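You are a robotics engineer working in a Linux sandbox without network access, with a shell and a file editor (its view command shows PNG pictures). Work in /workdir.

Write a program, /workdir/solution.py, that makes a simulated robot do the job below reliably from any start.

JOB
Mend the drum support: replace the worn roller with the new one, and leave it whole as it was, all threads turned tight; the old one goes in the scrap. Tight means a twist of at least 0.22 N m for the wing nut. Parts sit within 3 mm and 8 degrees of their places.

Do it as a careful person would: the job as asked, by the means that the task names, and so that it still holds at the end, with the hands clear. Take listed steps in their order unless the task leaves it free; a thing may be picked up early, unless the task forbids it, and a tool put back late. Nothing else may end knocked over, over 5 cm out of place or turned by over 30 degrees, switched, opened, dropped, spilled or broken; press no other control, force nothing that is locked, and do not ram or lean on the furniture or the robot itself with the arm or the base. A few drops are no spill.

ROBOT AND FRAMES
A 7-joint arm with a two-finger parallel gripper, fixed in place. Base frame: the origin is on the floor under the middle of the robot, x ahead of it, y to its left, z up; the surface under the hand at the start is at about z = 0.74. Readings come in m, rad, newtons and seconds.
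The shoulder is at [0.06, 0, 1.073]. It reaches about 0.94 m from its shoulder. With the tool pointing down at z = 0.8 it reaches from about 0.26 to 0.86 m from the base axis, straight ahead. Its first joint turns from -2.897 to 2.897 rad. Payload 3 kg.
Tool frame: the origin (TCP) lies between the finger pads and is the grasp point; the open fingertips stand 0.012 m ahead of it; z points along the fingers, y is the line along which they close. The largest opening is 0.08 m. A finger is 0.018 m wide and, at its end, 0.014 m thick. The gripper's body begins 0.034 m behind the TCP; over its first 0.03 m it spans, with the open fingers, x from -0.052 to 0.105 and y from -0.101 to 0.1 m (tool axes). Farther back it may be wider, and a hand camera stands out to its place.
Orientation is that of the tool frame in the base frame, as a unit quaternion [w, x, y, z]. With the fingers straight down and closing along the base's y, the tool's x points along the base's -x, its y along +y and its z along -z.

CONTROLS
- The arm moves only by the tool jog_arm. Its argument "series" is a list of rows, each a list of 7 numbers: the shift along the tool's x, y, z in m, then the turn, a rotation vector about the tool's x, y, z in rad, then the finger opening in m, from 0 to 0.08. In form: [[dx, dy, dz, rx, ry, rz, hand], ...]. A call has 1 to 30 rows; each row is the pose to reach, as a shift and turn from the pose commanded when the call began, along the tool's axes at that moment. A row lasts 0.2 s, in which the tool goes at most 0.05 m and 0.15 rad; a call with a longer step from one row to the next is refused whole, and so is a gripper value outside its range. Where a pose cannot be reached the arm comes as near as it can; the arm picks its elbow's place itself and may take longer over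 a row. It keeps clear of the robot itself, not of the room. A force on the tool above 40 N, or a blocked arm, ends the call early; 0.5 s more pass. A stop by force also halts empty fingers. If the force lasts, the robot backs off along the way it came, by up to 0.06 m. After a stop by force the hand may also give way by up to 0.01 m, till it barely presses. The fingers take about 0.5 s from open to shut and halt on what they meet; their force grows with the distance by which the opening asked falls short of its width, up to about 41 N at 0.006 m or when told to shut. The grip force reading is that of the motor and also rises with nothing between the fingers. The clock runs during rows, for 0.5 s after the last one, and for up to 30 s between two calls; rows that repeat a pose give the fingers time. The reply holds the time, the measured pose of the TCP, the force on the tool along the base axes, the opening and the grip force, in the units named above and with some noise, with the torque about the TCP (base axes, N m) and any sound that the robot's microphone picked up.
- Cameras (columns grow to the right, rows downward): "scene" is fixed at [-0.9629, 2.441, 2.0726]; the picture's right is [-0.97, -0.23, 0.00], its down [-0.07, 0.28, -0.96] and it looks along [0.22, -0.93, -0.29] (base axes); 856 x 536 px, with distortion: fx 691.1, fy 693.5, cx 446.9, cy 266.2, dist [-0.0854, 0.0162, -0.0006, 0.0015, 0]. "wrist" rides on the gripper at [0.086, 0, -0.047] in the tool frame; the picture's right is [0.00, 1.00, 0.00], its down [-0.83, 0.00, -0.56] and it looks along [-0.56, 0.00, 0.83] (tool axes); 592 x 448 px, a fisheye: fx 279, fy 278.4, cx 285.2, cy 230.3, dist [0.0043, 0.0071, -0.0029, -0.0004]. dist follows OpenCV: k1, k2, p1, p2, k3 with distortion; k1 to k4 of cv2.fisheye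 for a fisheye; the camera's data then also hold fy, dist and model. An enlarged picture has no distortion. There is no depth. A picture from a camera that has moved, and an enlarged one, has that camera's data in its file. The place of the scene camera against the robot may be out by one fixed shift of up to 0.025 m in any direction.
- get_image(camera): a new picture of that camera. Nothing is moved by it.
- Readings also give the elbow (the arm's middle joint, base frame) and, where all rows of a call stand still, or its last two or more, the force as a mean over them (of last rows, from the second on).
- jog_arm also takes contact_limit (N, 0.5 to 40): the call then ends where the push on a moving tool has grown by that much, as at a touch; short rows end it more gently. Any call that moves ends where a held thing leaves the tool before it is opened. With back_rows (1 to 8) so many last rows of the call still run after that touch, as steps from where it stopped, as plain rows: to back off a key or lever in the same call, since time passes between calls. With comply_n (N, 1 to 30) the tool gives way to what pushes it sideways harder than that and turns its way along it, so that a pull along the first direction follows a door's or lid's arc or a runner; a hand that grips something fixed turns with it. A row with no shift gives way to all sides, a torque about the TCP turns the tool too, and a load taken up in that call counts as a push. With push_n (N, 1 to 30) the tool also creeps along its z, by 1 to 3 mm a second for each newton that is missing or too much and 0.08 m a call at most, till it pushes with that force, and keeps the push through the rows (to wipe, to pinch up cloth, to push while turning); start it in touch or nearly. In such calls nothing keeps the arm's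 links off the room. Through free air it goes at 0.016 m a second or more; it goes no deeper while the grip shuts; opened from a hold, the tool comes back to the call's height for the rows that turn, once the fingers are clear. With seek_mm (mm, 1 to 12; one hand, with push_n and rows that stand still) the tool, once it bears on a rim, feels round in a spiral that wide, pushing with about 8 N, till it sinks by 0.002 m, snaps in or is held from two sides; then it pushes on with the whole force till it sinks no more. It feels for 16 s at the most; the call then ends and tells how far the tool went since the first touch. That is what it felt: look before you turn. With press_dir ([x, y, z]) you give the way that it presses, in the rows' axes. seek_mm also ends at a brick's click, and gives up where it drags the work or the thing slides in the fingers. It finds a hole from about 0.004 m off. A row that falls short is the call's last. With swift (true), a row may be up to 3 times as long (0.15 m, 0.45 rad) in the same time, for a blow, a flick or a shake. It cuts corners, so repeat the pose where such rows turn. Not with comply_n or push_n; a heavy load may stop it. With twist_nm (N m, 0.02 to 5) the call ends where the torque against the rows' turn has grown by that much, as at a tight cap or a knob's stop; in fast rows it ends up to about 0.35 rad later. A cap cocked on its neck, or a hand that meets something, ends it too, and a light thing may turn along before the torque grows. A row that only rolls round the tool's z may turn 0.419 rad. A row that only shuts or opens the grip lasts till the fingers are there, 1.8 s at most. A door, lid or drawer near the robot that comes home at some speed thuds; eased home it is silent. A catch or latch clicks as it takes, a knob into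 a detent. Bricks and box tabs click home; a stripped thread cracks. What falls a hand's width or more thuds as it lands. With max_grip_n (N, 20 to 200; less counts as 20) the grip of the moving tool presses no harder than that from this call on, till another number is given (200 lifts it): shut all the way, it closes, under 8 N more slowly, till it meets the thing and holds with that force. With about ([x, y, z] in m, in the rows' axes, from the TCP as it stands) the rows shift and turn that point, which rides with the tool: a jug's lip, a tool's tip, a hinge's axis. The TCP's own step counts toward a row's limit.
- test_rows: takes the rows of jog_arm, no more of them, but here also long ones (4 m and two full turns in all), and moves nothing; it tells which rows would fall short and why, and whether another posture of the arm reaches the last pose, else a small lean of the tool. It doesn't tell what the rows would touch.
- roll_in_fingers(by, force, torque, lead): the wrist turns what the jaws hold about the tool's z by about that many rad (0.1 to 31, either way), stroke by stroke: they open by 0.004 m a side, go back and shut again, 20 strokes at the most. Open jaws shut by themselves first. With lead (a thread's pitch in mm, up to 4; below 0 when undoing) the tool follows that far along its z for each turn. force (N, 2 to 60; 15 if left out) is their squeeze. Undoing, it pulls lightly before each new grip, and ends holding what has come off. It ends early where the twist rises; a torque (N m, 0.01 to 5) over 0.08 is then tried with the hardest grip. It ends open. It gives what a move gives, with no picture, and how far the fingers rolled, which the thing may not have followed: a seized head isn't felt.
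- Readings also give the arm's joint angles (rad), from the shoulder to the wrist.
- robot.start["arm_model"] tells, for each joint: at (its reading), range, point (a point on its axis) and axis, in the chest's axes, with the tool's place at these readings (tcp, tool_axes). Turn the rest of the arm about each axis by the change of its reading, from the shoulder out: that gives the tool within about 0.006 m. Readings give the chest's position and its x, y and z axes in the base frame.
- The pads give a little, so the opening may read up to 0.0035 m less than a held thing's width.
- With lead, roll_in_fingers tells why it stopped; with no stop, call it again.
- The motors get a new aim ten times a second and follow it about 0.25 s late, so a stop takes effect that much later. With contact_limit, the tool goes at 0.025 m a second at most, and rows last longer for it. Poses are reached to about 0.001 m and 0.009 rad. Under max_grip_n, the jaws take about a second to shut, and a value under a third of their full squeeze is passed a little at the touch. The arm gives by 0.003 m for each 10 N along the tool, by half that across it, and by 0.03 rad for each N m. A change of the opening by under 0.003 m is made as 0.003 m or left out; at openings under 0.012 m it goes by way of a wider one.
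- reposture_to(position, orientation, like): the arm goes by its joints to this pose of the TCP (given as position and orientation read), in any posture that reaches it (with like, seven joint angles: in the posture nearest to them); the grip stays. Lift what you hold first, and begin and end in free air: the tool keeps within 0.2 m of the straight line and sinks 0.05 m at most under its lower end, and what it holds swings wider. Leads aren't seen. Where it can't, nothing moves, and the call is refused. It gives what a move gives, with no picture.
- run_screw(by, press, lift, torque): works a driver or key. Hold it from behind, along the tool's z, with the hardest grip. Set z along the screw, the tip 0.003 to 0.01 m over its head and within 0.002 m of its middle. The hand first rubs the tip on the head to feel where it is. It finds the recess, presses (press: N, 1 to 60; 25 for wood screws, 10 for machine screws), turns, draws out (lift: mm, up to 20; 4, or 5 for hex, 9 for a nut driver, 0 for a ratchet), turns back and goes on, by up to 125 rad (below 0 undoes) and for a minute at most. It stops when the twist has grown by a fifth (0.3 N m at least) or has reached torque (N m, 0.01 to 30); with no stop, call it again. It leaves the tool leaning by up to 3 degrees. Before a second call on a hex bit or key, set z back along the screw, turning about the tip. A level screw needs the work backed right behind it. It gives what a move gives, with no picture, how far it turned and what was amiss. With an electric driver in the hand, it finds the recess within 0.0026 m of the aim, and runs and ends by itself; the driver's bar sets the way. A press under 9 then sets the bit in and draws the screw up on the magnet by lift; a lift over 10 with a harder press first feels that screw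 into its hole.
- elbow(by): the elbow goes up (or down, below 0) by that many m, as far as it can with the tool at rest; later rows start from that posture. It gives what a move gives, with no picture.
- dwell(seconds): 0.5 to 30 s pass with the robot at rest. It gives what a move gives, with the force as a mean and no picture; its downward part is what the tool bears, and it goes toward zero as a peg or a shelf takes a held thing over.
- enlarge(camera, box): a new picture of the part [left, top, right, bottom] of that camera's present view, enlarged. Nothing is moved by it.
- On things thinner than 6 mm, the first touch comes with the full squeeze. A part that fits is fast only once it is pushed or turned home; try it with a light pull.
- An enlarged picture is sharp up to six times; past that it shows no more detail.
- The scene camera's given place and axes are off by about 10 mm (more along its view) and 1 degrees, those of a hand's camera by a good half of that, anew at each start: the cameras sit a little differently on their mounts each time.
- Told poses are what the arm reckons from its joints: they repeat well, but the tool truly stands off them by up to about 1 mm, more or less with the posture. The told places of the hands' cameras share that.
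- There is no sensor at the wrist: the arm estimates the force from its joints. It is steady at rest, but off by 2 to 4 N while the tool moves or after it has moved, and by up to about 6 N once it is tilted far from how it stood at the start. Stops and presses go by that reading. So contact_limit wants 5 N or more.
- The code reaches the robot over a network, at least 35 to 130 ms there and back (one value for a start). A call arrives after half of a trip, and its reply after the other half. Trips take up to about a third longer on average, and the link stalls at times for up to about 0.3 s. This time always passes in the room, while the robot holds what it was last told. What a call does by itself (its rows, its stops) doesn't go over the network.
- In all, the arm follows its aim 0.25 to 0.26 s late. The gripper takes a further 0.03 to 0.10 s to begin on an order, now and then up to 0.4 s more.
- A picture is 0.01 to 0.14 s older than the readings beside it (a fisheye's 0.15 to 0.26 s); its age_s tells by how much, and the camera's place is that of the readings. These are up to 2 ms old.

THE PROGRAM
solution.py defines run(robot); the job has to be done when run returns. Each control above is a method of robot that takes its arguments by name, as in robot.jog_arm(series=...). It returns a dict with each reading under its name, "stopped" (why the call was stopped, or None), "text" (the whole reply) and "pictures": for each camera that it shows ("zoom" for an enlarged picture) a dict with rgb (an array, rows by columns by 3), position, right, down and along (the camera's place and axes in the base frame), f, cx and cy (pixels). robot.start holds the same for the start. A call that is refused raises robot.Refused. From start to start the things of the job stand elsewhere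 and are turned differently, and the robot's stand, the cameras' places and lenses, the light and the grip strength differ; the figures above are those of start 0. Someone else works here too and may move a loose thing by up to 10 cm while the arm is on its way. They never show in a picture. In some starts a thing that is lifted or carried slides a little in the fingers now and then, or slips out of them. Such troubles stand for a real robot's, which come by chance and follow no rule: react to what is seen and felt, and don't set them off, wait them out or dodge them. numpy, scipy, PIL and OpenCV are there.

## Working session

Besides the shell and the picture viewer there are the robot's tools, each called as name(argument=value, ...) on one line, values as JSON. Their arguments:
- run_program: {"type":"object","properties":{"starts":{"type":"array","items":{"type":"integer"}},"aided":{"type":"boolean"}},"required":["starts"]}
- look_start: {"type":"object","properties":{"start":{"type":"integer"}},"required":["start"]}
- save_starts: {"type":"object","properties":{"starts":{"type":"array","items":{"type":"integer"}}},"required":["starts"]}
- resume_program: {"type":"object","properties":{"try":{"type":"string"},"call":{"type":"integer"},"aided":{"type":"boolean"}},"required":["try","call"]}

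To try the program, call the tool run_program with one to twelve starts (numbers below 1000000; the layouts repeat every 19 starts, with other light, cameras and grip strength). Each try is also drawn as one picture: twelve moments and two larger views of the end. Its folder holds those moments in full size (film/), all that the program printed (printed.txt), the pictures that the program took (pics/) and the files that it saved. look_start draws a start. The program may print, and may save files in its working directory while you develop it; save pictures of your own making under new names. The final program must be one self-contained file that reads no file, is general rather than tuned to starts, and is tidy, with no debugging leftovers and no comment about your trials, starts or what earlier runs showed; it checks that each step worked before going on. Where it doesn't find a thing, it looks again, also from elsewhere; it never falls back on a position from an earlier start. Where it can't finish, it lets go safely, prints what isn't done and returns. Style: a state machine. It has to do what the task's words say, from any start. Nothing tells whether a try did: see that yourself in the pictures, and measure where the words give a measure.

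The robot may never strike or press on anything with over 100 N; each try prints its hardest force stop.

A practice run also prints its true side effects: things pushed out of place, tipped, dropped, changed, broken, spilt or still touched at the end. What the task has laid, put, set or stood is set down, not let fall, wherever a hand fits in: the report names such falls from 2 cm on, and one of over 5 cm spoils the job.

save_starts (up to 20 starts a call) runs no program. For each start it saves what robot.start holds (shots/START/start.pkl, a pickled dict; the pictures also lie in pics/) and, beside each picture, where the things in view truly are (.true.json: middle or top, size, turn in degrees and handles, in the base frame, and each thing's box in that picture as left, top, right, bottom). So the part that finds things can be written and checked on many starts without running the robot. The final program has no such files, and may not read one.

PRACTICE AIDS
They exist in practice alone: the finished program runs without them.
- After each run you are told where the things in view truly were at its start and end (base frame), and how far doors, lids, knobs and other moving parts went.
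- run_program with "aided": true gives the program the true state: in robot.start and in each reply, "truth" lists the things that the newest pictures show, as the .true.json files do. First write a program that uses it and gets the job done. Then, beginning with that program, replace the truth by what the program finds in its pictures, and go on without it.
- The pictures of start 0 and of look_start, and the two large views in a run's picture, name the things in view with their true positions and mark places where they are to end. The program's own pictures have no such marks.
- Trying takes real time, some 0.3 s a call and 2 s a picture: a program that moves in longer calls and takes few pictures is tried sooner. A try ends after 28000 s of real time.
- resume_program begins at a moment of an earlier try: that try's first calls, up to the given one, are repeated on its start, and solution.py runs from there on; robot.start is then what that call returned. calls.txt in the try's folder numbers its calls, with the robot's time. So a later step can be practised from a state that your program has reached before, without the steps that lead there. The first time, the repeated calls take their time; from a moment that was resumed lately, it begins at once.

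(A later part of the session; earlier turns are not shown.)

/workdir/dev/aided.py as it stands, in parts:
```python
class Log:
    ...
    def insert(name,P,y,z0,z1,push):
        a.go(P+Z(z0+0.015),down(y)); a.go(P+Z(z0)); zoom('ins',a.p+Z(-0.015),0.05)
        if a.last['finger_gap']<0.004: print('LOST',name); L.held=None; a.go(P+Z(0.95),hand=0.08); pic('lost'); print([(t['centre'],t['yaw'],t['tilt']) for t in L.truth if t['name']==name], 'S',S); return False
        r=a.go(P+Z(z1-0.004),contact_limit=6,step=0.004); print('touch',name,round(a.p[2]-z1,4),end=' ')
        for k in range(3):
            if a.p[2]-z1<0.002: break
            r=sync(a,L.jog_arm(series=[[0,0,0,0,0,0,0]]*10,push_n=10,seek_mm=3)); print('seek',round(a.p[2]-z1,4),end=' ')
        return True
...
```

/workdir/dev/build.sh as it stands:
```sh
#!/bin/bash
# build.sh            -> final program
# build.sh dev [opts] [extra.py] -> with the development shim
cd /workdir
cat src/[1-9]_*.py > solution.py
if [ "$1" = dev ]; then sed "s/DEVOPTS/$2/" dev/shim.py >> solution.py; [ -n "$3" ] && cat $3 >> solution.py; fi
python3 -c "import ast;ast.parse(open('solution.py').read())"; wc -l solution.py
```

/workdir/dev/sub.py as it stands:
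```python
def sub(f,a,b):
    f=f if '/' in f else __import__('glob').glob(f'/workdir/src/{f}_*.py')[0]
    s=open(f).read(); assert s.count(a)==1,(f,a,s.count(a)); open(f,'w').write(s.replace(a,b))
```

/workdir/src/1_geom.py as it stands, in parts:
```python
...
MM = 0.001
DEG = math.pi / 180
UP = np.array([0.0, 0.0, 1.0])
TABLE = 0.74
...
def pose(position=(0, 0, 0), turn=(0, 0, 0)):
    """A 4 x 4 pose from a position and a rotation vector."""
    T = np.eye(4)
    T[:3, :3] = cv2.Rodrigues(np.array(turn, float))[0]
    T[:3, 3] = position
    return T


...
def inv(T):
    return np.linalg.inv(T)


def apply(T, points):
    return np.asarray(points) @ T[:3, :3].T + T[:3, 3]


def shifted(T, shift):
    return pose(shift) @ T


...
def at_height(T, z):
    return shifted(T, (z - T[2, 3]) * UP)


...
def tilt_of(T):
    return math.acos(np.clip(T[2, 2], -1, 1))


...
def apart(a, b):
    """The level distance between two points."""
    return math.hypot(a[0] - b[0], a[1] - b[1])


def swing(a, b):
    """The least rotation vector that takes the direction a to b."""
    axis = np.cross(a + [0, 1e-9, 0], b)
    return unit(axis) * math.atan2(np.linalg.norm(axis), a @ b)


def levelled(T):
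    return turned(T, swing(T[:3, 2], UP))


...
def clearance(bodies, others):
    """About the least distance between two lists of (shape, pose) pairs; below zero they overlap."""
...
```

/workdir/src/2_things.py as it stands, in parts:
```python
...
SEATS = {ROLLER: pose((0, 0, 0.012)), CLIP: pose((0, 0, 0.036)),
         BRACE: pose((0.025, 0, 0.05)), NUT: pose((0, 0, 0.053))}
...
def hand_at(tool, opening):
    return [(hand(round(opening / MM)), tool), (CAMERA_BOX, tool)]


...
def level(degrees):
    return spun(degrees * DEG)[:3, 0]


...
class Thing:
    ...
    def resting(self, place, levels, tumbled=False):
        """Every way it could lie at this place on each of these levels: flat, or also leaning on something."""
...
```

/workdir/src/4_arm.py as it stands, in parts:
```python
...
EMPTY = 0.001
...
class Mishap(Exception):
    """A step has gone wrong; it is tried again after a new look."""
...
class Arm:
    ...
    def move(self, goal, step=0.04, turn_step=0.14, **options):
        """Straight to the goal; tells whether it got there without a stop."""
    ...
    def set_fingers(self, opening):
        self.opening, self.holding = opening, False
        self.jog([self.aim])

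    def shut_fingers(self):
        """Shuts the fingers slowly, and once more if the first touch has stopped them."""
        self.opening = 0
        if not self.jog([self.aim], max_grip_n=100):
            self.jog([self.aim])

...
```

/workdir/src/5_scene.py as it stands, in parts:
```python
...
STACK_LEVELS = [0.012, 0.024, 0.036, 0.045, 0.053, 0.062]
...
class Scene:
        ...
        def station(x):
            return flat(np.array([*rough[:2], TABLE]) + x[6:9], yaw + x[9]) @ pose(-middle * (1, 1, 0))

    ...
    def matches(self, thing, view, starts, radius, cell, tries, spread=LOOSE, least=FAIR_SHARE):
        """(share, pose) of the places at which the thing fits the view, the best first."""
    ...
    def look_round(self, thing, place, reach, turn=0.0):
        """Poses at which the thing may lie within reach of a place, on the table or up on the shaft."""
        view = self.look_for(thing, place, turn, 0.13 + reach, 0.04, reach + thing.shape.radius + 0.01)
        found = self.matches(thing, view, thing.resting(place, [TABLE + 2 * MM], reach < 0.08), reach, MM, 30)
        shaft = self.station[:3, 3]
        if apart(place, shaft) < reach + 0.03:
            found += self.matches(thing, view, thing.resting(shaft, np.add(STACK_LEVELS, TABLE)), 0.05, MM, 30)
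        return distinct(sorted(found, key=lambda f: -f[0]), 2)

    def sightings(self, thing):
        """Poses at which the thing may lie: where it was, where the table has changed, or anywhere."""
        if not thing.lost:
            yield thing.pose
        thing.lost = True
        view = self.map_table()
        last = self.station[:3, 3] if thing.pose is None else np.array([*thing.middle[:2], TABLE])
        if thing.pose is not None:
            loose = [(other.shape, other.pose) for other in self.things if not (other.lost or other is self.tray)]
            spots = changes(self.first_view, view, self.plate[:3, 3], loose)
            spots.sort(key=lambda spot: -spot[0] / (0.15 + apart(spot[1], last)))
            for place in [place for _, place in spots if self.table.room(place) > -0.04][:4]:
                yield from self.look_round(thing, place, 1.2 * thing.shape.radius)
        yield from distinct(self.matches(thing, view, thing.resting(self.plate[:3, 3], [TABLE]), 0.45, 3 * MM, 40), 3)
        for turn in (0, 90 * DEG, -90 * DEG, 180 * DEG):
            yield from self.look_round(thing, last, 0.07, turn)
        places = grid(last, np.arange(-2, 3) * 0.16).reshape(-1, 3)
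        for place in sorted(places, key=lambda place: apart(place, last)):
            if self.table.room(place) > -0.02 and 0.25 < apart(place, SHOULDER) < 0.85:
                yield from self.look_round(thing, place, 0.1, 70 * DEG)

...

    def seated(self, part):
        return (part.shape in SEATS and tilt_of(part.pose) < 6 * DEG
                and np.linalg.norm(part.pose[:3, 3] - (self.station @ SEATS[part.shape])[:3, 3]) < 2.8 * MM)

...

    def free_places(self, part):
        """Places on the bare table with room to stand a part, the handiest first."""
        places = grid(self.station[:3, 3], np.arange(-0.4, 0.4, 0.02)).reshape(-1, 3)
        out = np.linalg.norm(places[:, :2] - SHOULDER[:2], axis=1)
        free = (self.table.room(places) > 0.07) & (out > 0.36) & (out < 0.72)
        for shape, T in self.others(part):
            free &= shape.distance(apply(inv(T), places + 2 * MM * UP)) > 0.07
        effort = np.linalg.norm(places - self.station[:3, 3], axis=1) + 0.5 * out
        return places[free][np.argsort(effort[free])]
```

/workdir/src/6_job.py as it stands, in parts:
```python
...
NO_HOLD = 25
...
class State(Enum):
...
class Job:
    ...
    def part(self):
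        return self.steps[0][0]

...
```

```bash
cd /workdir; cat src/6_job.py
```

```text
# ---------------------------------------------------------------- choosing how to hold and place

TIP_CLEARANCE = 2.8 * MM
PAD_WIDTH = 0.018
NO_HOLD = 25
STEEPEST = 55 * DEG


@dataclass
class Grip:
    """The tool's pose in the frame of the part it holds, and the part's width there."""
    shape: Shape
    tool: np.ndarray
    width: float
    opening: float
    regular: bool = True

    @property
    def level_pitch(self):
        """The tool's pitch at which the part is most nearly upright."""
        up = self.tool[2, :3]
        return math.atan2(up[0], -up[2])

    def standing(self):
        """A cost for the tilt and the fall with which the part is best stood down, and the pitch for it."""
        pitches = np.clip(self.level_pitch + np.arange(-180, 180, 3) * DEG, -STEEPEST, STEEPEST)
        ups = np.array([np.sin(pitches), 0 * pitches, -np.cos(pitches)])
        part, fingers, camera = ((points @ ups).min(0) for points in (
            apply(inv(self.tool), self.shape.corners), hand(0).corners, CAMERA_BOX.corners))
        fall = np.maximum(0, part - np.minimum(fingers, camera - 5 * MM))
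        costs = 5 * np.arccos(np.clip(self.tool[2, :3] @ ups, -1, 1)) + fall / (3 * MM)
        return costs.min(), pitches[costs.argmin()]

    def carrying(self, place, heading, pitch):
        """The tool pose that has the part's middle over the place, and the part or the fingers down on it."""
        tool = tool_pose((0, 0, 0), heading, pitch)
        part = tool @ inv(self.tool)
        low = min(lowest(self.shape, part), lowest(hand(0), tool))
        return shifted(tool, place - apply(part, self.shape.middle) * (1, 1, 0) - low * UP)


def awkwardness(scene, part, tool, grip):
    """A cost for coming down to this pose and working the fingers; infinite if that cannot be done."""
    bodies = hand_at(tool, grip.opening)
    if not reachable(tool) or min(lowest(shape, T) for shape, T in bodies) < TABLE - MM:
        return math.inf
    room = math.inf
    for back, opening in ((0, grip.opening), (0, grip.width), (0.015, grip.opening), (0.035, grip.opening)):
        room = min(room, clearance(hand_at(backed(tool, back), opening), scene.others(part)))
        if room < 0.6 * MM:
            return math.inf
    return 1.5 * max(0.0, 1 - room / 0.01) + 15 * scene.table.overlap(bodies)


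def easiest(scene, part, options):
    """Of the (cost, tool pose, grip, result) options, the result that is cheapest with its awkwardness."""
    best, least = None, math.inf
    options = [(cost + 0.3 * abs(wrist_turn(tool)), tool, *rest) for cost, tool, *rest in options]
    for cost, tool, grip, result in sorted(options, key=lambda option: option[0]):
        if cost >= least:
            break
        cost += awkwardness(scene, part, tool, grip)
        if cost < least:
            best, least = result, cost
    return best


def regular_grips(part, floor):
    """The ways to take an upright part by its holds so that it can go onto the shaft."""
    for hold, side in itertools.product(part.holds, (1, -1)):
        closing = side * part.pose[:3, :3] @ hold.closing
        tips = apply(part.pose, np.multiply(hold.middle, MM))
        tips[2] = max(tips[2], floor + TIP_CLEARANCE)
        tool = tool_pose(tips + FINGERTIPS * UP, math.atan2(closing[1], closing[0]) - 90 * DEG)
        grip = Grip(part.shape, inv(part.pose) @ tool, hold.width, min(WIDEST, hold.width + 0.02))
        at_seat = [reachable(T @ grip.tool) for T in part.seats()]
        if any(at_seat):
            cost = 0.8 * (not at_seat[0] and part.shape is not ROLLER) + 0.02 * math.hypot(*hold.middle[:2])
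            yield cost, tool, grip, grip


def pinch(points):
    """The pads' hold on these points of the tool frame: its shakiness, middle and width, and the opening needed."""
    within = np.minimum(PAD_WIDTH / 2 - abs(points[:, 0]), FINGERTIPS - points[:, 2])
    sure, maybe = within > 1.2 * MM, within > -1.2 * MM
    if not sure.any():
        return None
    width = np.ptp(points[sure, 1])
    middle = points[sure, 1].min() + width / 2
    opening = 2 * abs(points[within > -2.5 * MM, 1] - middle).max() + 0.008
    left, right = (sure & (outward > outward[maybe].max() - 0.4 * MM) for outward in (-points[:, 1], points[:, 1]))
    if not (left.any() and right.any()):
        return NO_HOLD + 0.03 / (width + MM), middle, width, opening
    skew = cdist(points[left, ::2], points[right, ::2]).min()
    bite = min(within[left].sum(), within[right].sum())
    return min(0.7 * skew / MM, 6) + 2 / (1 + bite / (6 * MM)) + (width < 0.006), middle, width, opening


def makeshift_grips(part, floor, widths_tried):
    """The ways to pinch a part however it lies, to take it to a free place and stand it up there."""
    points = apply(part.pose, part.shape.points)
    axis = min(part.pose[:3, :2].T, key=lambda axis: abs(axis[2]))
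    for turn, pitch in itertools.product(range(0, 360, 10), (0, -10, 10, -20, 20, 35, 50)):
        heading = math.atan2(axis[1], axis[0]) + turn * DEG
        central = backed(tool_pose(part.middle, heading, pitch * DEG), FINGERTIPS)
        central = shifted(central, (floor - lowest(hand(0), central)) * UP)
        if not reachable(central):
            continue
        local = apply(inv(central), points)
        for along, rise in itertools.product(np.linspace(-1, 1, 15), (0.8, 4.6, 8.5, 13, 19)):
            shift = along * part.shape.radius * spun(heading)[:3, 0] + rise * MM * UP
            hold = pinch(local - shift @ central[:3, :3])
            if hold and hold[-1] <= WIDEST:
                shakiness, middle, width, opening = hold
                tool = shifted(central, shift) @ pose((0, middle, 0))
                grip = Grip(part.shape, inv(part.pose) @ tool, width, opening, regular=False)
                cost = shakiness + grip.standing()[0] + abs(pitch * DEG) + 0.4 * abs(along)
                yield cost + sum(abs(width - tried) < 2 * MM for tried in widths_tried), tool, grip, grip


# ---------------------------------------------------------------- the state machine

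THREAD_PITCH = 1 * MM
THREAD_LENGTH = 6 * MM
TIGHTENING_TURN = 28 * DEG
TIGHT_TWIST = 0.42
STROKE = (-80 * DEG, 100 * DEG)
PAST_WINGS = 0.05
TRIES = 12


class State(Enum):
    SURVEY = auto()
    MEASURE = auto()
    NEXT_STEP = auto()
    CHECK = auto()
    PICK = auto()
    UNSCREW = auto()
    LIFT = auto()
    PARK = auto()
    SCRAP = auto()
    SEAT = auto()
    SNAP = auto()
    TIGHTEN = auto()
    RELEASE = auto()
    FINISH = auto()
    END = auto()


class Job:
    """Each state is the method of its name, which returns the next state."""

    def __init__(self, robot):
        self.robot = robot
        self.arm = Arm(robot)
        self.camera = Camera(self.arm)
        self.scene = scene = Scene(self.camera)
        self.steps = [(scene.nut, State.PARK), (scene.brace, State.PARK), (scene.clip, State.PARK),
                      (scene.worn, State.SCRAP), (scene.new, State.SEAT), (scene.clip, State.SEAT),
                      (scene.brace, State.SEAT), (scene.nut, State.SEAT), (scene.worn, State.SCRAP)]
        self.headings = [22 * DEG, -25 * DEG, 70 * DEG, 10 * DEG]
        self.grip = None
        self.widths_tried, self.mishaps = [], 0

    @property
    def part(self):
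        return self.steps[0][0]

    @property
    def goal(self):
        return self.steps[0][1]

    def run(self):
        state = State.SURVEY
        try:
            while state is not State.END:
                try:
                    state = getattr(self, state.name.lower())()
                except Mishap as mishap:
                    state = self.recover(mishap)
        except (GiveUp, Mishap, self.robot.Refused) as reason:
            self.give_up(reason)

    def survey(self):
        while self.headings:
            if self.scene.find_support(self.headings.pop(0)):
                return State.MEASURE
        raise GiveUp("the drum support with its worn roller cannot be found")

    def measure(self):
        if not self.scene.measure_station():
            return State.SURVEY
        self.scene.locate(self.scene.tray)
        self.scene.locate(self.scene.new)
        return State.NEXT_STEP

    def next_step(self):
        if not self.steps:
            return State.FINISH
        self.widths_tried, self.mishaps = [], 0
        if self.goal is State.PARK:
            self.scene.map_table()
        return State.CHECK

    def check(self):
        """Looks where the step's part is: the step is done, or the part has to be picked up."""
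        scene, part = self.scene, self.part
        scene.locate(part)
        if part.seat is None:
            part.seat = part.pose if scene.seated(part) else scene.station @ SEATS[part.shape]
        if {State.PARK: scene.on_table(part),
                State.SCRAP: scene.in_tray(part),
                State.SEAT: scene.seated(part) and part.fast}[self.goal]:
            self.steps.pop(0)
            return State.NEXT_STEP
        if len(self.widths_tried) >= TRIES:
            raise GiveUp(f"the {part.name} will not go where it should")
        return State.PICK

    def pick(self):
        arm, scene, part = self.arm, self.scene, self.part
        threaded = part is scene.nut and scene.on_stud(part)
        floor = highest(BRACE, scene.brace.pose) if threaded else max(TABLE, lowest(part.shape, part.pose))
        upright = threaded or tilt_of(part.pose) < 4 * DEG
        self.grip = grip = (upright and easiest(scene, part, regular_grips(part, floor))
                            or easiest(scene, part, makeshift_grips(part, floor, self.widths_tried)))
        if grip is None:
            raise GiveUp(f"the hand cannot get at the {part.name}")
        self.widths_tried.append(grip.width)
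        arm.opening = grip.opening
        arm.travel(backed(part.pose @ grip.tool, 0.035))
        if not scene.seated(part):
            view = self.camera.take(part.middle, part.shape.radius + 0.02)
            least = GOOD_SHARE if scene.on_table(part) else 0.35
            found = scene.matches(part, view, [part.pose], 0.006, MM, 2, STANDING, least)
            if not found:
                raise Mishap("it is not where it was")
            part.pose = part.like(found[0][1], part.pose)
        tool = part.pose @ grip.tool
        arm.settle(backed(tool, 0.022 if grip.regular else 0.03))
        if arm.lower(tool) > 2.5 * MM:
            raise Mishap("the fingers have landed on something")
        arm.ease()
        arm.shut_fingers()
        if arm.gap < EMPTY or grip.regular and abs(arm.gap + 1.5 * MM - grip.width) > 4.5 * MM:
            raise Mishap("the fingers have not closed on it properly")
        return State.UNSCREW if threaded else State.LIFT

    def stroke_ends(self):
        return np.add(STROKE, bearing(self.scene.station[:3, 3]))

    def regrip_nut(self, heading, height):
        arm = self.arm
        arm.set_fingers(PAST_WINGS)
        arm.move(at_height(arm.aim, height + 5 * MM))
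        arm.roll(heading)
        arm.settle(tool_pose((*self.scene.station[:2, 3], height), heading))
        arm.shut_fingers()
        if arm.gap < 0.007:
            raise Mishap("it is not on the stud")

    def unscrew(self):
        """Turns the nut by half turns till it follows a light pull."""
        arm, nut = self.arm, self.part
        first, last = self.stroke_ends()
        height, seat = arm.aim[2, 3], (self.scene.station @ SEATS[NUT])[2, 3]
        risen = nut.pose[2, 3] - seat
        while risen < THREAD_LENGTH - 1.5 * MM or not arm.comes_up():
            if risen > THREAD_LENGTH + 4 * MM:
                raise Mishap("it does not come off")
            risen += (last - lean_and_heading(arm.aim)[1]) / (2 * math.pi) * THREAD_PITCH
            arm.roll(last)
            self.regrip_nut(first, height)
        self.grip.tool = shifted(self.grip.tool, (nut.pose[2, 3] - seat - THREAD_LENGTH) * UP)
        return State.LIFT

    def lift(self):
        arm, part = self.arm, self.part
        arm.holding = part.lost = True
        part.fast = part.shape not in (CLIP, NUT)
        way = 0.02 * UP if self.grip.regular else self.way_out()
        arm.move(shifted(arm.aim, way), step=3 * MM)
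        return self.goal if self.grip.regular else State.PARK

    def way_out(self):
        """The shift, straight up or slanted, that lifts a fallen part best clear of what is beside it."""
        bodies = [(self.part.shape, self.part.pose)] + hand_at(self.arm.aim, self.grip.width)

        def room(way):
            return min(clearance([(shape, shifted(T, way * share)) for shape, T in bodies], self.scene.others(self.part))
                       for share in (0.25, 0.5, 0.75, 1))

        ways = [0.02 * UP + out * level(angle) for out in (0.012, 0.03) for angle in range(0, 360, 45)]
        return 0.02 * UP if room(0.02 * UP) > -0.5 * MM else max(ways, key=room)

    def carry(self, tool):
        """Takes the held part to this tool pose, just clear of what lies along the way."""
        arm, shape = self.arm, self.part.shape
        way = np.linspace(arm.pose[:3, 3], tool[:3, 3], 20)
        tops = [highest(other, T) for other, T in self.scene.others() if other is not PLATE
                and min(apart(point, apply(T, other.middle)) for point in way) < other.radius + 0.07]
        hang = max(T[2, 3] - lowest(shape, T @ inv(self.grip.tool)) for T in (arm.pose, tool))
        arm.travel(tool, max([TABLE + 0.035] + tops) + 0.008 + max(hang, 0.015))

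    def see_grip(self):
        """Measures how the part sits in the fingers now."""
        arm, part = self.arm, self.part
        view = self.camera.take(apply(arm.pose @ inv(self.grip.tool), part.shape.middle), part.shape.radius + 0.012)
        held = arm.pose @ inv(self.grip.tool)
        spread = [2 * MM] * 3 + [3 * DEG] * 3
        fits = [refine([view], part.alone, shifted(held, -sunk * UP), spread) for sunk in (0, 4 * MM, 8 * MM)]
        T, share = max(fits, key=lambda f: f[1])
        if share > 0.45:
            self.grip.tool = inv(T) @ arm.pose

    def set_down(self, tool):
        """Lowers the held part till it rests; tells whether that was where the tool pose has it."""
        arm = self.arm
        arm.settle(shifted(tool, 0.012 * UP))
        if arm.lower(shifted(tool, -6 * MM * UP)) < 0.014:
            return True
        arm.move(shifted(arm.aim, 0.03 * UP))
        return False

    def park(self):
        """Stands the part on a free place, as upright as the hand can lean."""
        scene, part, grip = self.scene, self.part, self.grip
        places = scene.free_places(part)
        while len(places):
            pitch = grip.standing()[1]
            options = [(0.05 * rank, grip.carrying(place, heading, pitch), grip, (place, heading))
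                       for rank, place in enumerate(places[:80:2])
                       for heading in bearing(place) + np.arange(-90, 91, 45) * DEG]
            choice = easiest(scene, part, options)
            if choice is None:
                break
            self.carry(shifted(grip.carrying(*choice, pitch), 0.025 * UP))
            self.see_grip()
            if abs(grip.standing()[1] - pitch) > 4 * DEG:
                pitch = grip.standing()[1]
            if self.set_down(grip.carrying(*choice, pitch)):
                return State.RELEASE
            places = places[np.linalg.norm(places - choice[0], axis=1) > 0.09]
        raise GiveUp(f"there is no room to put the {part.name} down")

    def tool_in_tray(self):
        grip, tray = replace(self.grip, opening=self.grip.width + 0.008), self.scene.tray.pose
        options = []
        for x, y, turn, pitch in itertools.product((0, -0.02, 0.02), (0, -0.02, 0.02), range(0, 360, 45),
                                                   (0, -4, -8, -12, -18)):
            tool = grip.carrying(apply(tray, (x, y, 0.004)), yaw_of(tray) + turn * DEG, pitch * DEG)
            options.append((10 * math.hypot(x, y) - 0.06 * pitch, tool, grip, tool))
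        tool = easiest(self.scene, self.part, options)
        if tool is None:
            raise GiveUp("the hand cannot get into the scrap tray")
        return tool

    def scrap(self):
        scene, tray = self.scene, self.scene.tray
        self.carry(at_height(self.tool_in_tray(), CLEAR_HEIGHT))
        view = self.camera.take()
        view.fingers.append((ROLLER, self.arm.pose @ inv(self.grip.tool)))
        found = scene.matches(tray, view, tray.resting(tray.middle, [TABLE]), 0.12, 2 * MM, 5, STANDING)
        if found:
            scene.note(tray, found[0][1])
        else:
            scene.locate(tray)
        tool = self.tool_in_tray()
        self.carry(shifted(tool, 0.04 * UP))
        return State.RELEASE if self.set_down(tool) else State.PARK

    def seat_pose(self):
        """Where the part is to go onto the shaft: as it was, or else turned so that it looks the same."""
        scene, part, grip = self.scene, self.part, self.grip
        options = []
        for rank, T in enumerate(part.seats()):
            if part is scene.nut:
                T = T @ flat(THREAD_LENGTH * UP, TIGHTENING_TURN)
                cost = 5 * (wrist_turn(T @ grip.tool) < 10 * DEG)
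            else:
                cost = 2 * (rank > 0 and part is not scene.new)
            options.append((cost, T @ grip.tool, grip, T))
        return easiest(scene, part, options)

    def seat(self):
        """Slides the part down the shaft, feeling for the way where it catches."""
        arm, part, grip = self.arm, self.part, self.grip
        place = self.seat_pose()
        if place is None:
            return State.PARK
        over_stud = (highest(POSTS, self.scene.station) + 0.008 - place[2, 3]) * UP
        self.carry(shifted(place @ grip.tool, over_stud))
        if part.shape is ROLLER:
            place = flat(place[:3, 3], yaw_of(arm.pose @ inv(grip.tool)))
        self.see_grip()
        if abs(grip.level_pitch) > 7 * DEG:
            return State.PARK
        tool = tool_pose((0, 0, 0), lean_and_heading(place @ grip.tool)[1])
        tool = shifted(tool, place[:3, 3] - (tool @ inv(grip.tool))[:3, 3])
        arm.settle(shifted(tool, over_stud))
        arm.lower(shifted(tool, -3 * MM * UP))
        for _ in range(4):
            if arm.pose[2, 3] - tool[2, 3] < 3 * MM:
                return {CLIP: State.SNAP, NUT: State.TIGHTEN}.get(part.shape, State.RELEASE)
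            arm.press(10, seek_mm=3)
        raise Mishap("it does not go onto the shaft")

    def snap(self):
        """Presses the clip into its groove."""
        arm = self.arm
        arm.press(29)
        heard = "snap" in arm.text
        arm.ease()
        if not heard and arm.comes_up():
            raise Mishap("it has not snapped in")
        self.part.fast = True
        return State.RELEASE

    def is_tight(self):
        """Turns on in small steps while the nut resists; tells whether it came to the full twist."""
        arm, twists = self.arm, []
        while wrist_turn(arm.aim) > WRIST_RANGE[0] + 6 * DEG:
            arm.roll(lean_and_heading(arm.aim)[1] - 6 * DEG)
            twists.append(arm.resisting_twist())
            if sum(twists[-2:]) / 2 > TIGHT_TWIST and len(twists) > 1:
                return True
            if len(twists) > 2 and max(twists[-2:]) < 0.15:
                break
        return False

    def tighten(self):
        """Runs the nut down by half turns till it is tight."""
        arm, nut = self.arm, self.part
        first, last = self.stroke_ends()
        height = highest(BRACE, self.scene.brace.pose) + TIP_CLEARANCE + FINGERTIPS
        for stroke in range(20):
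            while not arm.roll(first, 0.2, twist_nm=0.45):
                if self.is_tight():
                    nut.fast = True
                    return State.RELEASE
                if lean_and_heading(arm.aim)[1] < first:
                    break
            if stroke == 0 and arm.comes_up():
                arm.holding = True
                raise Mishap("it has not caught the thread")
            nut.pose, nut.lost = self.scene.station @ SEATS[NUT], False
            self.regrip_nut(lean_and_heading(arm.aim)[1] + math.pi, height)
        raise Mishap("it does not get tight")

    def release(self):
        arm, part = self.arm, self.part
        arm.ease()
        if arm.holding:
            part.pose = arm.pose @ inv(self.grip.tool)
            part.lost = tilt_of(part.pose) > 10 * DEG
        arm.set_fingers(min(WIDEST, self.grip.width + 0.01))
        arm.move(shifted(arm.aim, 0.03 * UP), step=0.01)
        return State.CHECK

    def finish(self):
        self.withdraw()
        print("The new roller is fitted and made fast; the worn one is in the scrap tray.")
        return State.END

    def withdraw(self):
        self.arm.move(at_height(self.arm.aim, max(self.arm.aim[2, 3], TABLE + 0.28)))

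    def recover(self, mishap):
        """Frees the hand after a mishap: a part that is still held is stood down and taken anew."""
        arm = self.arm
        if not self.steps:
            raise GiveUp(mishap)
        print(f"{self.part.name}: {mishap}")
        self.mishaps += 1
        if self.mishaps > TRIES:
            raise GiveUp(f"too much has gone wrong with the {self.part.name}")
        if self.scene.table is None:
            return State.SURVEY
        if arm.holding:
            arm.ease()
            return State.PARK
        if self.part.lost and self.grip:
            self.part.pose = arm.pose @ inv(self.grip.tool)
        arm.set_fingers(max(arm.opening, self.grip.opening if self.grip else 0))
        return State.CHECK

    def give_up(self, reason):
        """Lets go of what is held on the first thing below, and says what is left to do."""
        arm = self.arm
        try:
            if arm.holding:
                arm.lower(at_height(arm.aim, TABLE))
                arm.ease()
            arm.set_fingers(max(arm.opening, min(WIDEST, arm.gap + 0.01)))
            self.withdraw()
        except (Mishap, self.robot.Refused) as trouble:
            print(f"Could not withdraw: {trouble}")
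        doing = {State.PARK: "taking off", State.SCRAP: "scrapping", State.SEAT: "fitting"}
        left = dict.fromkeys(f"{doing[goal]} the {part.name}" for part, goal in self.steps)
        print(f"Stopped, as {reason}. Not done: {'; '.join(left) or 'moving the hand clear'}.")


def run(robot):
    Job(robot).run()
```

```bash
cd /workdir; cat dev/shim.py; cat dev/inj_lift.py; cat dev/inj_drop.py; cat dev/sum.py; cat dev/lib.py; ls runs
```

```text
# ================= development shim (not part of the final program) =================
import pickle, re, os
OPT = dict(DEVOPTS)
_LOG = open('trace.txt', 'w')
def _log(*a): print(*a, file=_LOG, flush=True)
_NAMES={'wing nut':(NUT,.012),'shaft brace':(BRACE,.005),'triangle clip':(CLIP,.004),'roller':(ROLLER,.012),'worn roller':(ROLLER,.012),'scrap tray':(TRAY,.014)}
class _Robot:
    def __init__(s, r): s.r=r; s.start=r.start; s.Refused=r.Refused; s.n=0; s.truth=r.start.get('truth') or []; s.k=0; s.tag=''; s.t=0; s.j3=0; s.j=0
    def __getattr__(s, name):
        def f(**kw):
            rep=getattr(s.r,name)(**kw); s.n+=1; s.truth=rep.get('truth') or s.truth; s.t=rep.get('time_s',s.t)
            if rep.get('pictures'):
                P=list(rep['pictures'].values())[0]; s.k+=1; A=s.job.arm
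                if OPT.get('save',1):
                    pickle.dump(dict(P,tcp=A.pose[:3,3],R=A.pose[:3,:3],gap=A.gap,truth=rep.get('truth'),err=s.job.camera.error),open(f'{s.k:03d}_{s.tag}.pkl','wb'))
                _log(f'      pic {s.k} call {s.n}')
            else:
                s.j=rep['joint angles']
                if abs(s.j[2])>OPT.get('j3',1.3) and abs(s.j[2])>s.j3+.15 or OPT.get('joints'): _log('  JOINTS',s.n,s.j,rep['position'],rep['elbow'])
                s.j3=max(abs(s.j[2]),s.j3-.02)
                opts={k:v for k,v in kw.items() if k not in('series','max_grip_n')}; heard=re.findall(r'heard[^\n]*',rep['text'])
                if opts or rep['stopped'] or heard or 'out of reach' in rep['text'] or OPT.get('all'):
                    _log(f"      #{s.n} t{s.t} {opts} p{rep['position']} F{rep['force']} T{rep['wrist_torque'][2]} gap{rep['finger_gap']} {(rep['stopped'] or '')[:50]} {heard} {'REACH' if 'out of reach' in rep['text'] else ''}")
            return rep
        return f
def _err(R, thing, T):
    c=apply(T,thing.shape.middle+(np.array([.0005,0,0]) if thing.shape is CLIP else 0))
    L=[t for t in R.truth if t['name'] in _NAMES and _NAMES[t['name']][0] is thing.shape]
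    s=f"{thing.name} {c.round(4)} yaw{yaw_of(T)/DEG:.0f} tilt{tilt_of(T)/DEG:.1f}"
    if L:
        t=min(L,key=lambda t:np.linalg.norm(c-t['centre'])); s+=f" e{((c-t['centre'])*1000).round(1)} dyaw{wrap(yaw_of(T)/DEG-t['yaw']-90,thing.rests[0][1]):.1f} ttilt{t['tilt']}"
    return s
def run(robot):
    R=_Robot(robot); job=Job(R); R.job=job; sc=job.scene
    def wrapm(obj,name,after=None,before=None):
        f=getattr(obj,name)
        def g(*a,**k):
            if before: before(*a)
            r=f(*a,**k)
            if after: after(r,*a)
            return r
        setattr(obj,name,g)
    for st in State:
        if st is not State.END:
            def before(st=st):
                R.tag=st.name.lower()+('_'+job.part.name.split()[0] if job.steps else ''); _log(f'{R.tag} call {R.n} t{R.t} p{job.arm.pose[:3,3].round(4)} gap{job.arm.gap} push{job.arm.push:.1f}')
            wrapm(job,st.name.lower(),before=before)
    wrapm(job,'recover',before=lambda m:_log('MISHAP',m))
    wrapm(sc,'measure_station',lambda r:_log('  station',r,sc.station[:3,3].round(4),round(yaw_of(sc.station)/DEG,2),'cam',(sc.camera.error[:3,3]*1000).round(1),(rotvec(sc.camera.error)/DEG).round(2),[t['centre'] for t in R.truth if t['name']=='worn roller']))
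    wrapm(sc,'confirm',lambda r,th,g:_log('  confirm',round(r[0],2),_err(R,th,r[1]) if r[1] is not None else ('NONE',g[:3,3].round(3))))
    wrapm(sc,'matches',lambda r,th,v,st,rad,*a:_log('    match',rad,[f'{q:.2f} '+_err(R,th,T) for q,T in r[:2]]))
    wrapm(sc,'look_round',before=lambda th,p,r,*a:_log('   round',p[:2].round(3),r))
    wrapm(job,'pick',lambda r:_log('  held',round(job.grip.width,4),job.grip.regular,'pitch',round(lean_and_heading(job.arm.aim)[0]@job.arm.aim[:3,1]/DEG),'level',round(job.grip.level_pitch/DEG),'gap',job.arm.gap))
    _w=globals()['warmth']
    def w(*a):
        r=_w(*a); R.q[-1:]=[R.q[-1]+1j*round(r,2)] if R.q else []; return r
    globals()['warmth']=w
    _ref=globals()['refine']
    def ref(*a,**k):
        T,q=_ref(*a,**k); R.q.append(round(float(q),2)); return T,q
    R.q=[]; globals()['refine']=ref
    for o,n in((sc,'confirm'),(sc,'matches'),(job,'see_grip'),(sc,'measure_station'),(sc,'find_support')):
        def aft(r,*a):
            if R.q: _log('      q',sorted(R.q,key=lambda q:-q.real)[:6] if len(R.q)>18 else R.q); R.q=[]
        wrapm(o,n,aft)
    def g0(): R.g0=job.grip.tool.copy()
    def g1(r):
        d=inv(job.grip.tool)[:3,3]-inv(R.g0)[:3,3]
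        _log('  grip',(d*1000).round(1),(rotvec(inv(job.grip.tool)@R.g0)/DEG).round(1),_err(R,job.part,job.arm.pose@inv(job.grip.tool)))
    wrapm(job,'see_grip',g1,g0)
    wrapm(job.arm,'resisting_twist',lambda r:_log('  twist',round(r,2),[t['yaw'] for t in R.truth if t['name']=='wing nut']))
    wrapm(job.arm,'untwist',lambda r:_log('  UNTWIST',R.j,job.arm.pose[:3,3].round(3)))
    if 'INJECT' in globals(): INJECT(job,R,wrapm)
    job.run()
    print('calls',R.n,'pics',R.k,'t',R.t)
def INJECT(job,R,wrapm):
    # drops early in the lift, or (seating) on the way down to the stud
    rng=np.random.default_rng(int(abs(R.start['position'][0])*1e4)+OPT.get('seed',0)); done=set(); left=[None]; N=OPT.get('drops',())
    def arm_lift():
        key=(job.part.name,job.goal); left[0]=None
        if job.grip.regular and key not in done and job.part.name.split()[0] in N and job.goal is not State.SEAT:
            done.add(key); left[0]=rng.uniform(.008,.075)
    def arm_seat():
        key=(job.part.name,job.goal)
        if key not in done and job.part.name.split()[0] in N and job.goal is State.SEAT and job.grip.regular:
            done.add(key); left[0]=0.
    wrapm(job,'lift',before=arm_lift); wrapm(job,'see_grip',before=arm_seat)
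    real=R.__getattr__('jog_arm')
    def jog(**kw):
        rows=kw['series']
        if left[0] is not None and job.arm.holding:
            d=[np.linalg.norm(r[:3]) for r in rows]
            if d[-1]>=left[0]:
                k=next(i for i,x in enumerate(d) if x>=left[0]); left[0]=None; job.widths_tried=[]; job.mishaps=0
                rows=[r[:6]+[min(.08,job.arm.gap+.008) if i>=k else 0] for i,r in enumerate(rows[:k+2])]
                real(series=rows); rep=real(series=[[0,0,-.004,0,0,0,min(.08,job.arm.gap+.008)]]); _log('INJECTED DROP at',rep['position']); return dict(rep,finger_gap=0.,stopped='the held thing left the tool')
            left[0]-=d[-1]
        return real(**kw)
    R.jog_arm=jog
def INJECT(job,R,wrapm):
    rng=np.random.default_rng(int(abs(R.start['position'][0])*1e4)+OPT.get('seed',0)); count={}; flag=[False]; N=OPT.get('drops',{})
    def before(tool):
        key=(job.part.name,job.goal)
        if job.grip.regular and count.get(key,0)<N.get(job.part.name.split()[0],0): flag[0]=key
    wrapm(job,'carry',before=before,after=lambda r,t:flag.__setitem__(0,False))
    real=R.__getattr__('jog_arm')
    def jog(**kw):
        rows=kw['series']
        if flag[0] and math.hypot(*rows[-1][:2])>.06:
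            count[flag[0]]=count.get(flag[0],0)+1; flag[0]=False; job.widths_tried=[]; job.mishaps=0
            k=int(rng.integers(1,len(rows)-1)); rows=[r[:6]+[min(.08,job.arm.gap+.012) if i>=k else 0] for i,r in enumerate(rows[:k+2])]
            real(series=rows); rep=real(series=[[0]*7]); _log('INJECTED DROP at',rep['position']); return dict(rep,stopped='the held thing left the tool')
        return real(**kw)
    R.jog_arm=jog
#!/usr/bin/env python3
# dev/sum.py run [part]: what followed each mishap; false sightings are only counted
import sys,re
L=open(f'/workdir/runs/{sys.argv[1]}/trace.txt').read().split('\n'); want=sys.argv[2] if len(sys.argv)>2 else ''
on=False; out=[]; bad=[]; part=''; call=''
for l in L:
    m=re.match(r'([a-z_]+)_(\w+) call (\d+)',l)
    if m:
        part,call=m.group(2),m.group(3)
        if m.group(1)=='next_step': on=False
        if on and m.group(1) in('pick','next_step') and bad: out.append(f'   ({len(bad)} other, max {max(bad)})'); bad=[]
    if want not in part: continue
    if 'INJECTED' in l: on=True; out.append(f'DROP {part} call {call} z{l.split()[-1]}'); bad=[]
    elif 'MISHAP' in l and 'INJECTED' not in prev: on=True; out.append(f' {l[7:]} @{call}')
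    elif on and 'confirm' in l:
        m=re.search(r'confirm (\S+) .*?\[(.*?)\] yaw(\S+) tilt(\S+) e\[(.*?)\].*ttilt(\S+)',l)
        if m and (max(abs(float(x)) for x in m.group(5).split())<4 or float(m.group(1))>.6): out.append(f'  {m.group(1)} [{" ".join(m.group(2).split())}] y{m.group(3)} t{m.group(4)}/{m.group(6)} e{max(abs(float(x)) for x in m.group(5).split())}'+(f' after {len(bad)} max {max(bad)}' if bad else '')); bad=[]
        else: bad.append(float(l.split()[1]))
    elif on and l.startswith('  held'): out[-1]+=' |'+l[6:].replace('pitch','p').replace('level','l')
    prev=l
print('\n'.join(out))
import pickle,glob,json,time,sys,os,re
for _f in sorted(glob.glob('/workdir/src/[1-9]_*.py')): exec(compile(open(_f).read(),_f,'exec'))
def loadv(f,err=None,gap=None):
    P=pickle.load(open(f,'rb')); T=np.eye(4); T[:3,:3]=P['R']; T[:3,3]=P['tcp']
    v=View(P,P.get('err',np.eye(4)) if err is None else err); v.fingers=[(hand(round(1000*P.get('gap',gap or 0.08))),T)]; v.truth=P.get('truth'); v.tool=T; return v
def truestation(v):
    w=[t for t in v.truth if t['name']=='worn roller'][0]
    return flat([*w['centre'][:2],.74],math.radians(w['yaw']+90))
NAMES={'wing nut':(NUT,.012),'shaft brace':(BRACE,.005),'triangle clip':(CLIP,.004),'roller':(ROLLER,.012),'worn roller':(ROLLER,.012),'scrap tray':(TRAY,.014)}
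def truepose(t):
    k,h=NAMES[t['name']]; T=flat([*t['centre'][:2],t['centre'][2]-h],math.radians(t['yaw']+90))
    if k is CLIP: T=T@pose((-.003,0,0))
    return k,T
def draw(v,targets,others=(),zoom=1,col=(0,255,255)):
    im=cv2.resize(v.rgb[...,::-1],None,fx=zoom,fy=zoom,interpolation=cv2.INTER_CUBIC)
    for sh,T in targets:
        i=v.edges(sh,T,list(targets)+list(others))
        for p in v.project(apply(T,sh.points[i])):
            if abs(p).max()<5000: cv2.circle(im,(int(((p[0]+.5)*zoom-.5)*16),int(((p[1]+.5)*zoom-.5)*16)),12,col,-1,cv2.LINE_AA,4)
    return im
def mont(ims,cols,w=592,path='/tmp/m.png'):
    ims=[cv2.resize(i,(w,int(i.shape[0]*w/i.shape[1])),interpolation=cv2.INTER_AREA) for i in ims]; h=max(i.shape[0] for i in ims)
    ims=[np.pad(i,((0,h-i.shape[0]),(0,0),(0,0))) for i in ims]; ims+=[ims[0]*0]*(-len(ims)%cols)
    cv2.imwrite(path,np.vstack([np.hstack(ims[k:k+cols]) for k in range(0,len(ims),cols)]))
class _Cam: pass
def mkscene(st,on=('worn','clip','brace')):
    sc=Scene(_Cam()); sc.station=st; sc.plate=st@inv(STATIONS[0]); sound=sc.plate@STATIONS[1]
    sc.fixed=[(PLATE,sc.plate),(POSTS,st),(POSTS,sound)]+[(s,sound@T) for s,T in SEATS.items()]
    for n in on: p=getattr(sc,n); p.pose,p.lost=st@SEATS[p.shape],False
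    return sc
002_start0
003_start0
004_start0
005_start0
006_start0
007_start0
008_start0
009_start1
009_start3
009_start6
010_start3
011_start13
011_start2
011_start3
011_start4
011_start5
011_start7
011_start8
011_start9
012_start13
012_start2
013_start2
014_start2
015_start1
015_start12
015_start13
015_start4
015_start5
015_start9
016_start9
017_start13
017_start19
017_start22
017_start25
017_start26
017_start27
017_start29
017_start30
017_start33
017_start34
017_start35
017_start36
018_start18
018_start26
018_start35
018_start36
018_start41
019_start35
020_start10
020_start3
020_start35
020_start36
020_start41
020_start6
020_start7
020_start8
021_start11
021_start14
021_start15
021_start16
021_start3
021_start36
021_start41
021_start6
022_start15
022_start17
022_start20
022_start21
022_start23
022_start24
022_start28
022_start3
```

```bash
cd /workdir; cat dev/sub.py; python3 - <<'E'
import sys; sys.path.insert(0,'dev')
from sub import sub
sub('5','''        """Poses at which the thing may lie: where it was, where the table has changed, or anywhere."""
        if not thing.lost:
            yield thing.pose
''','''        """Poses at which the thing may lie: where it is expected, where the table has changed, or anywhere."""
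        if thing.pose is not None:
            yield thing.pose
''')
sub('5','''        found = self.matches(thing, view, thing.resting(place, [TABLE + 2 * MM], reach < 0.08), reach, MM, 30)
        shaft = self.station[:3, 3]
        if apart(place, shaft) < reach + 0.03:
            found += self.matches(thing, view, thing.resting(shaft, np.add(STACK_LEVELS, TABLE)), 0.05, MM, 30)
''','''        shaft, close = self.station[:3, 3], reach < 0.08
        found = self.matches(thing, view, thing.resting(place, [TABLE + 2 * MM], close), reach, MM, 30)
        if apart(place, shaft) < reach + 0.03:
            starts = thing.resting(shaft, np.add(STACK_LEVELS, TABLE)) + thing.resting(shaft, [TABLE + 0.03], close)
            found += self.matches(thing, view, starts, 0.05, MM, 30)
''')
sub('5','''    def seated(self, part):
''','''    def lose(self, part, T):
        """Expects a part that has left the fingers at T to have come straight down, upright."""
        seat = (self.station @ SEATS[part.shape])[:3, 3]
        part.pose, part.lost = at_height(levelled(T), seat[2] if apart(T[:3, 3], seat) < 0.01 else TABLE), True

    def seated(self, part):
''')
sub('6','''            part.pose = arm.pose @ inv(self.grip.tool)
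            part.lost = tilt_of(part.pose) > 10 * DEG
''','''            part.pose, part.lost = arm.pose @ inv(self.grip.tool), False
            if tilt_of(part.pose) > 10 * DEG:
                self.scene.lose(part, part.pose)
''')
sub('6','''            self.part.pose = arm.pose @ inv(self.grip.tool)
        arm.set_fingers(max''','''            self.scene.lose(self.part, arm.pose @ inv(self.grip.tool))
        arm.set_fingers(max''')
sub('6','''    if not sure.any():
        return None
    width = np.ptp(points[sure, 1])
''','''    width = np.ptp(points[sure, 1]) if sure.any() else 0
    if width < 3 * MM:
        return None
''')
sub('6','''    regular: bool = True

''','''    regular: bool = True
    firm: bool = True

''')
sub('6','''width, opening, regular=False)''','''width, opening, False, shakiness < NO_HOLD)''')
sub('6','''        arm.shut_fingers()
        if arm.gap < EMPTY or grip.regular''','''        arm.shut_fingers()
        if not grip.firm:
            raise Mishap("it could only be nudged")
        if arm.gap < EMPTY or grip.regular''')
sub('6','''        way = 0.02 * UP if self.grip.regular else self.way_out()
        arm.move(shifted(arm.aim, way), step=3 * MM)
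        return self.goal if self.grip.regular else State.PARK

    def way_out(self):
        """The shift, straight up or slanted, that lifts a fallen part best clear of what is beside it."""
        bodies = [(self.part.shape, self.part.pose)] + hand_at(self.arm.aim, self.grip.width)

        def room(way):
            return min(clearance([(shape, shifted(T, way * share)) for shape, T in bodies], self.scene.others(self.part))
                       for share in (0.25, 0.5, 0.75, 1))

        ways = [0.02 * UP + out * level(angle) for out in (0.012, 0.03) for angle in range(0, 360, 45)]
        return 0.02 * UP if room(0.02 * UP) > -0.5 * MM else max(ways, key=room)
''','''        if self.grip.regular:
            arm.move(shifted(arm.aim, 0.02 * UP), step=3 * MM)
            return self.goal
        post = self.scene.post_through(part)
        if post is None:
            arm.move(shifted(arm.aim, self.way_out()), step=3 * MM)
        else:
            face = part.pose[:3, 2] * np.sign(part.pose[2, 2])
            arm.move(pose(post, swing(face, UP)) @ shifted(arm.aim, -post), step=MM, turn_step=0.04)
            arm.move(shifted(arm.aim, 0.02 * UP), step=3 * MM)
        return State.PARK

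    def way_out(self):
        """The shift, straight up or slanted, that lifts a fallen part best clear of what is beside it."""
        bodies = [(self.part.shape, self.part.pose)] + hand_at(self.arm.aim, self.grip.width)
        others = self.scene.others(self.part)

        def room(way):
            return min(clearance([(shape, shifted(T, way * share)) for shape, T in bodies], others)
                       for share in (0.25, 0.5, 0.75, 1))

        ways = [0.02 * UP + out * level(angle) for out in (0.012, 0.03) for angle in range(0, 360, 45)]
        return 0.02 * UP if room(0.02 * UP) > -0.5 * MM else max(ways, key=room)
''')
sub('5','''    def free_places(self, part):
''','''    def post_through(self, part):
        """The middle of the hole by which the part hangs on a post, if it does."""
        tops = apply(self.station, [(0, 0, 0.066), (0.05, 0, 0.058)])
        holes = apply(part.pose, [(x, 0, MM) for x in ((-0.025, 0.025) if part is self.brace else (0,))])
        return next((hole for hole in holes for top in tops if apart(hole, top) < 3 * MM and hole[2] < top[2]), None)

    def free_places(self, part):
''')
E
dev/build.sh dev "save=1,drops='wing brace clip worn new'" dev/inj_lift.py
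```

```text
def sub(f,a,b):
    f=f if '/' in f else __import__('glob').glob(f'/workdir/src/{f}_*.py')[0]
    s=open(f).read(); assert s.count(a)==1,(f,a,s.count(a)); open(f,'w').write(s.replace(a,b))
1749 solution.py
```

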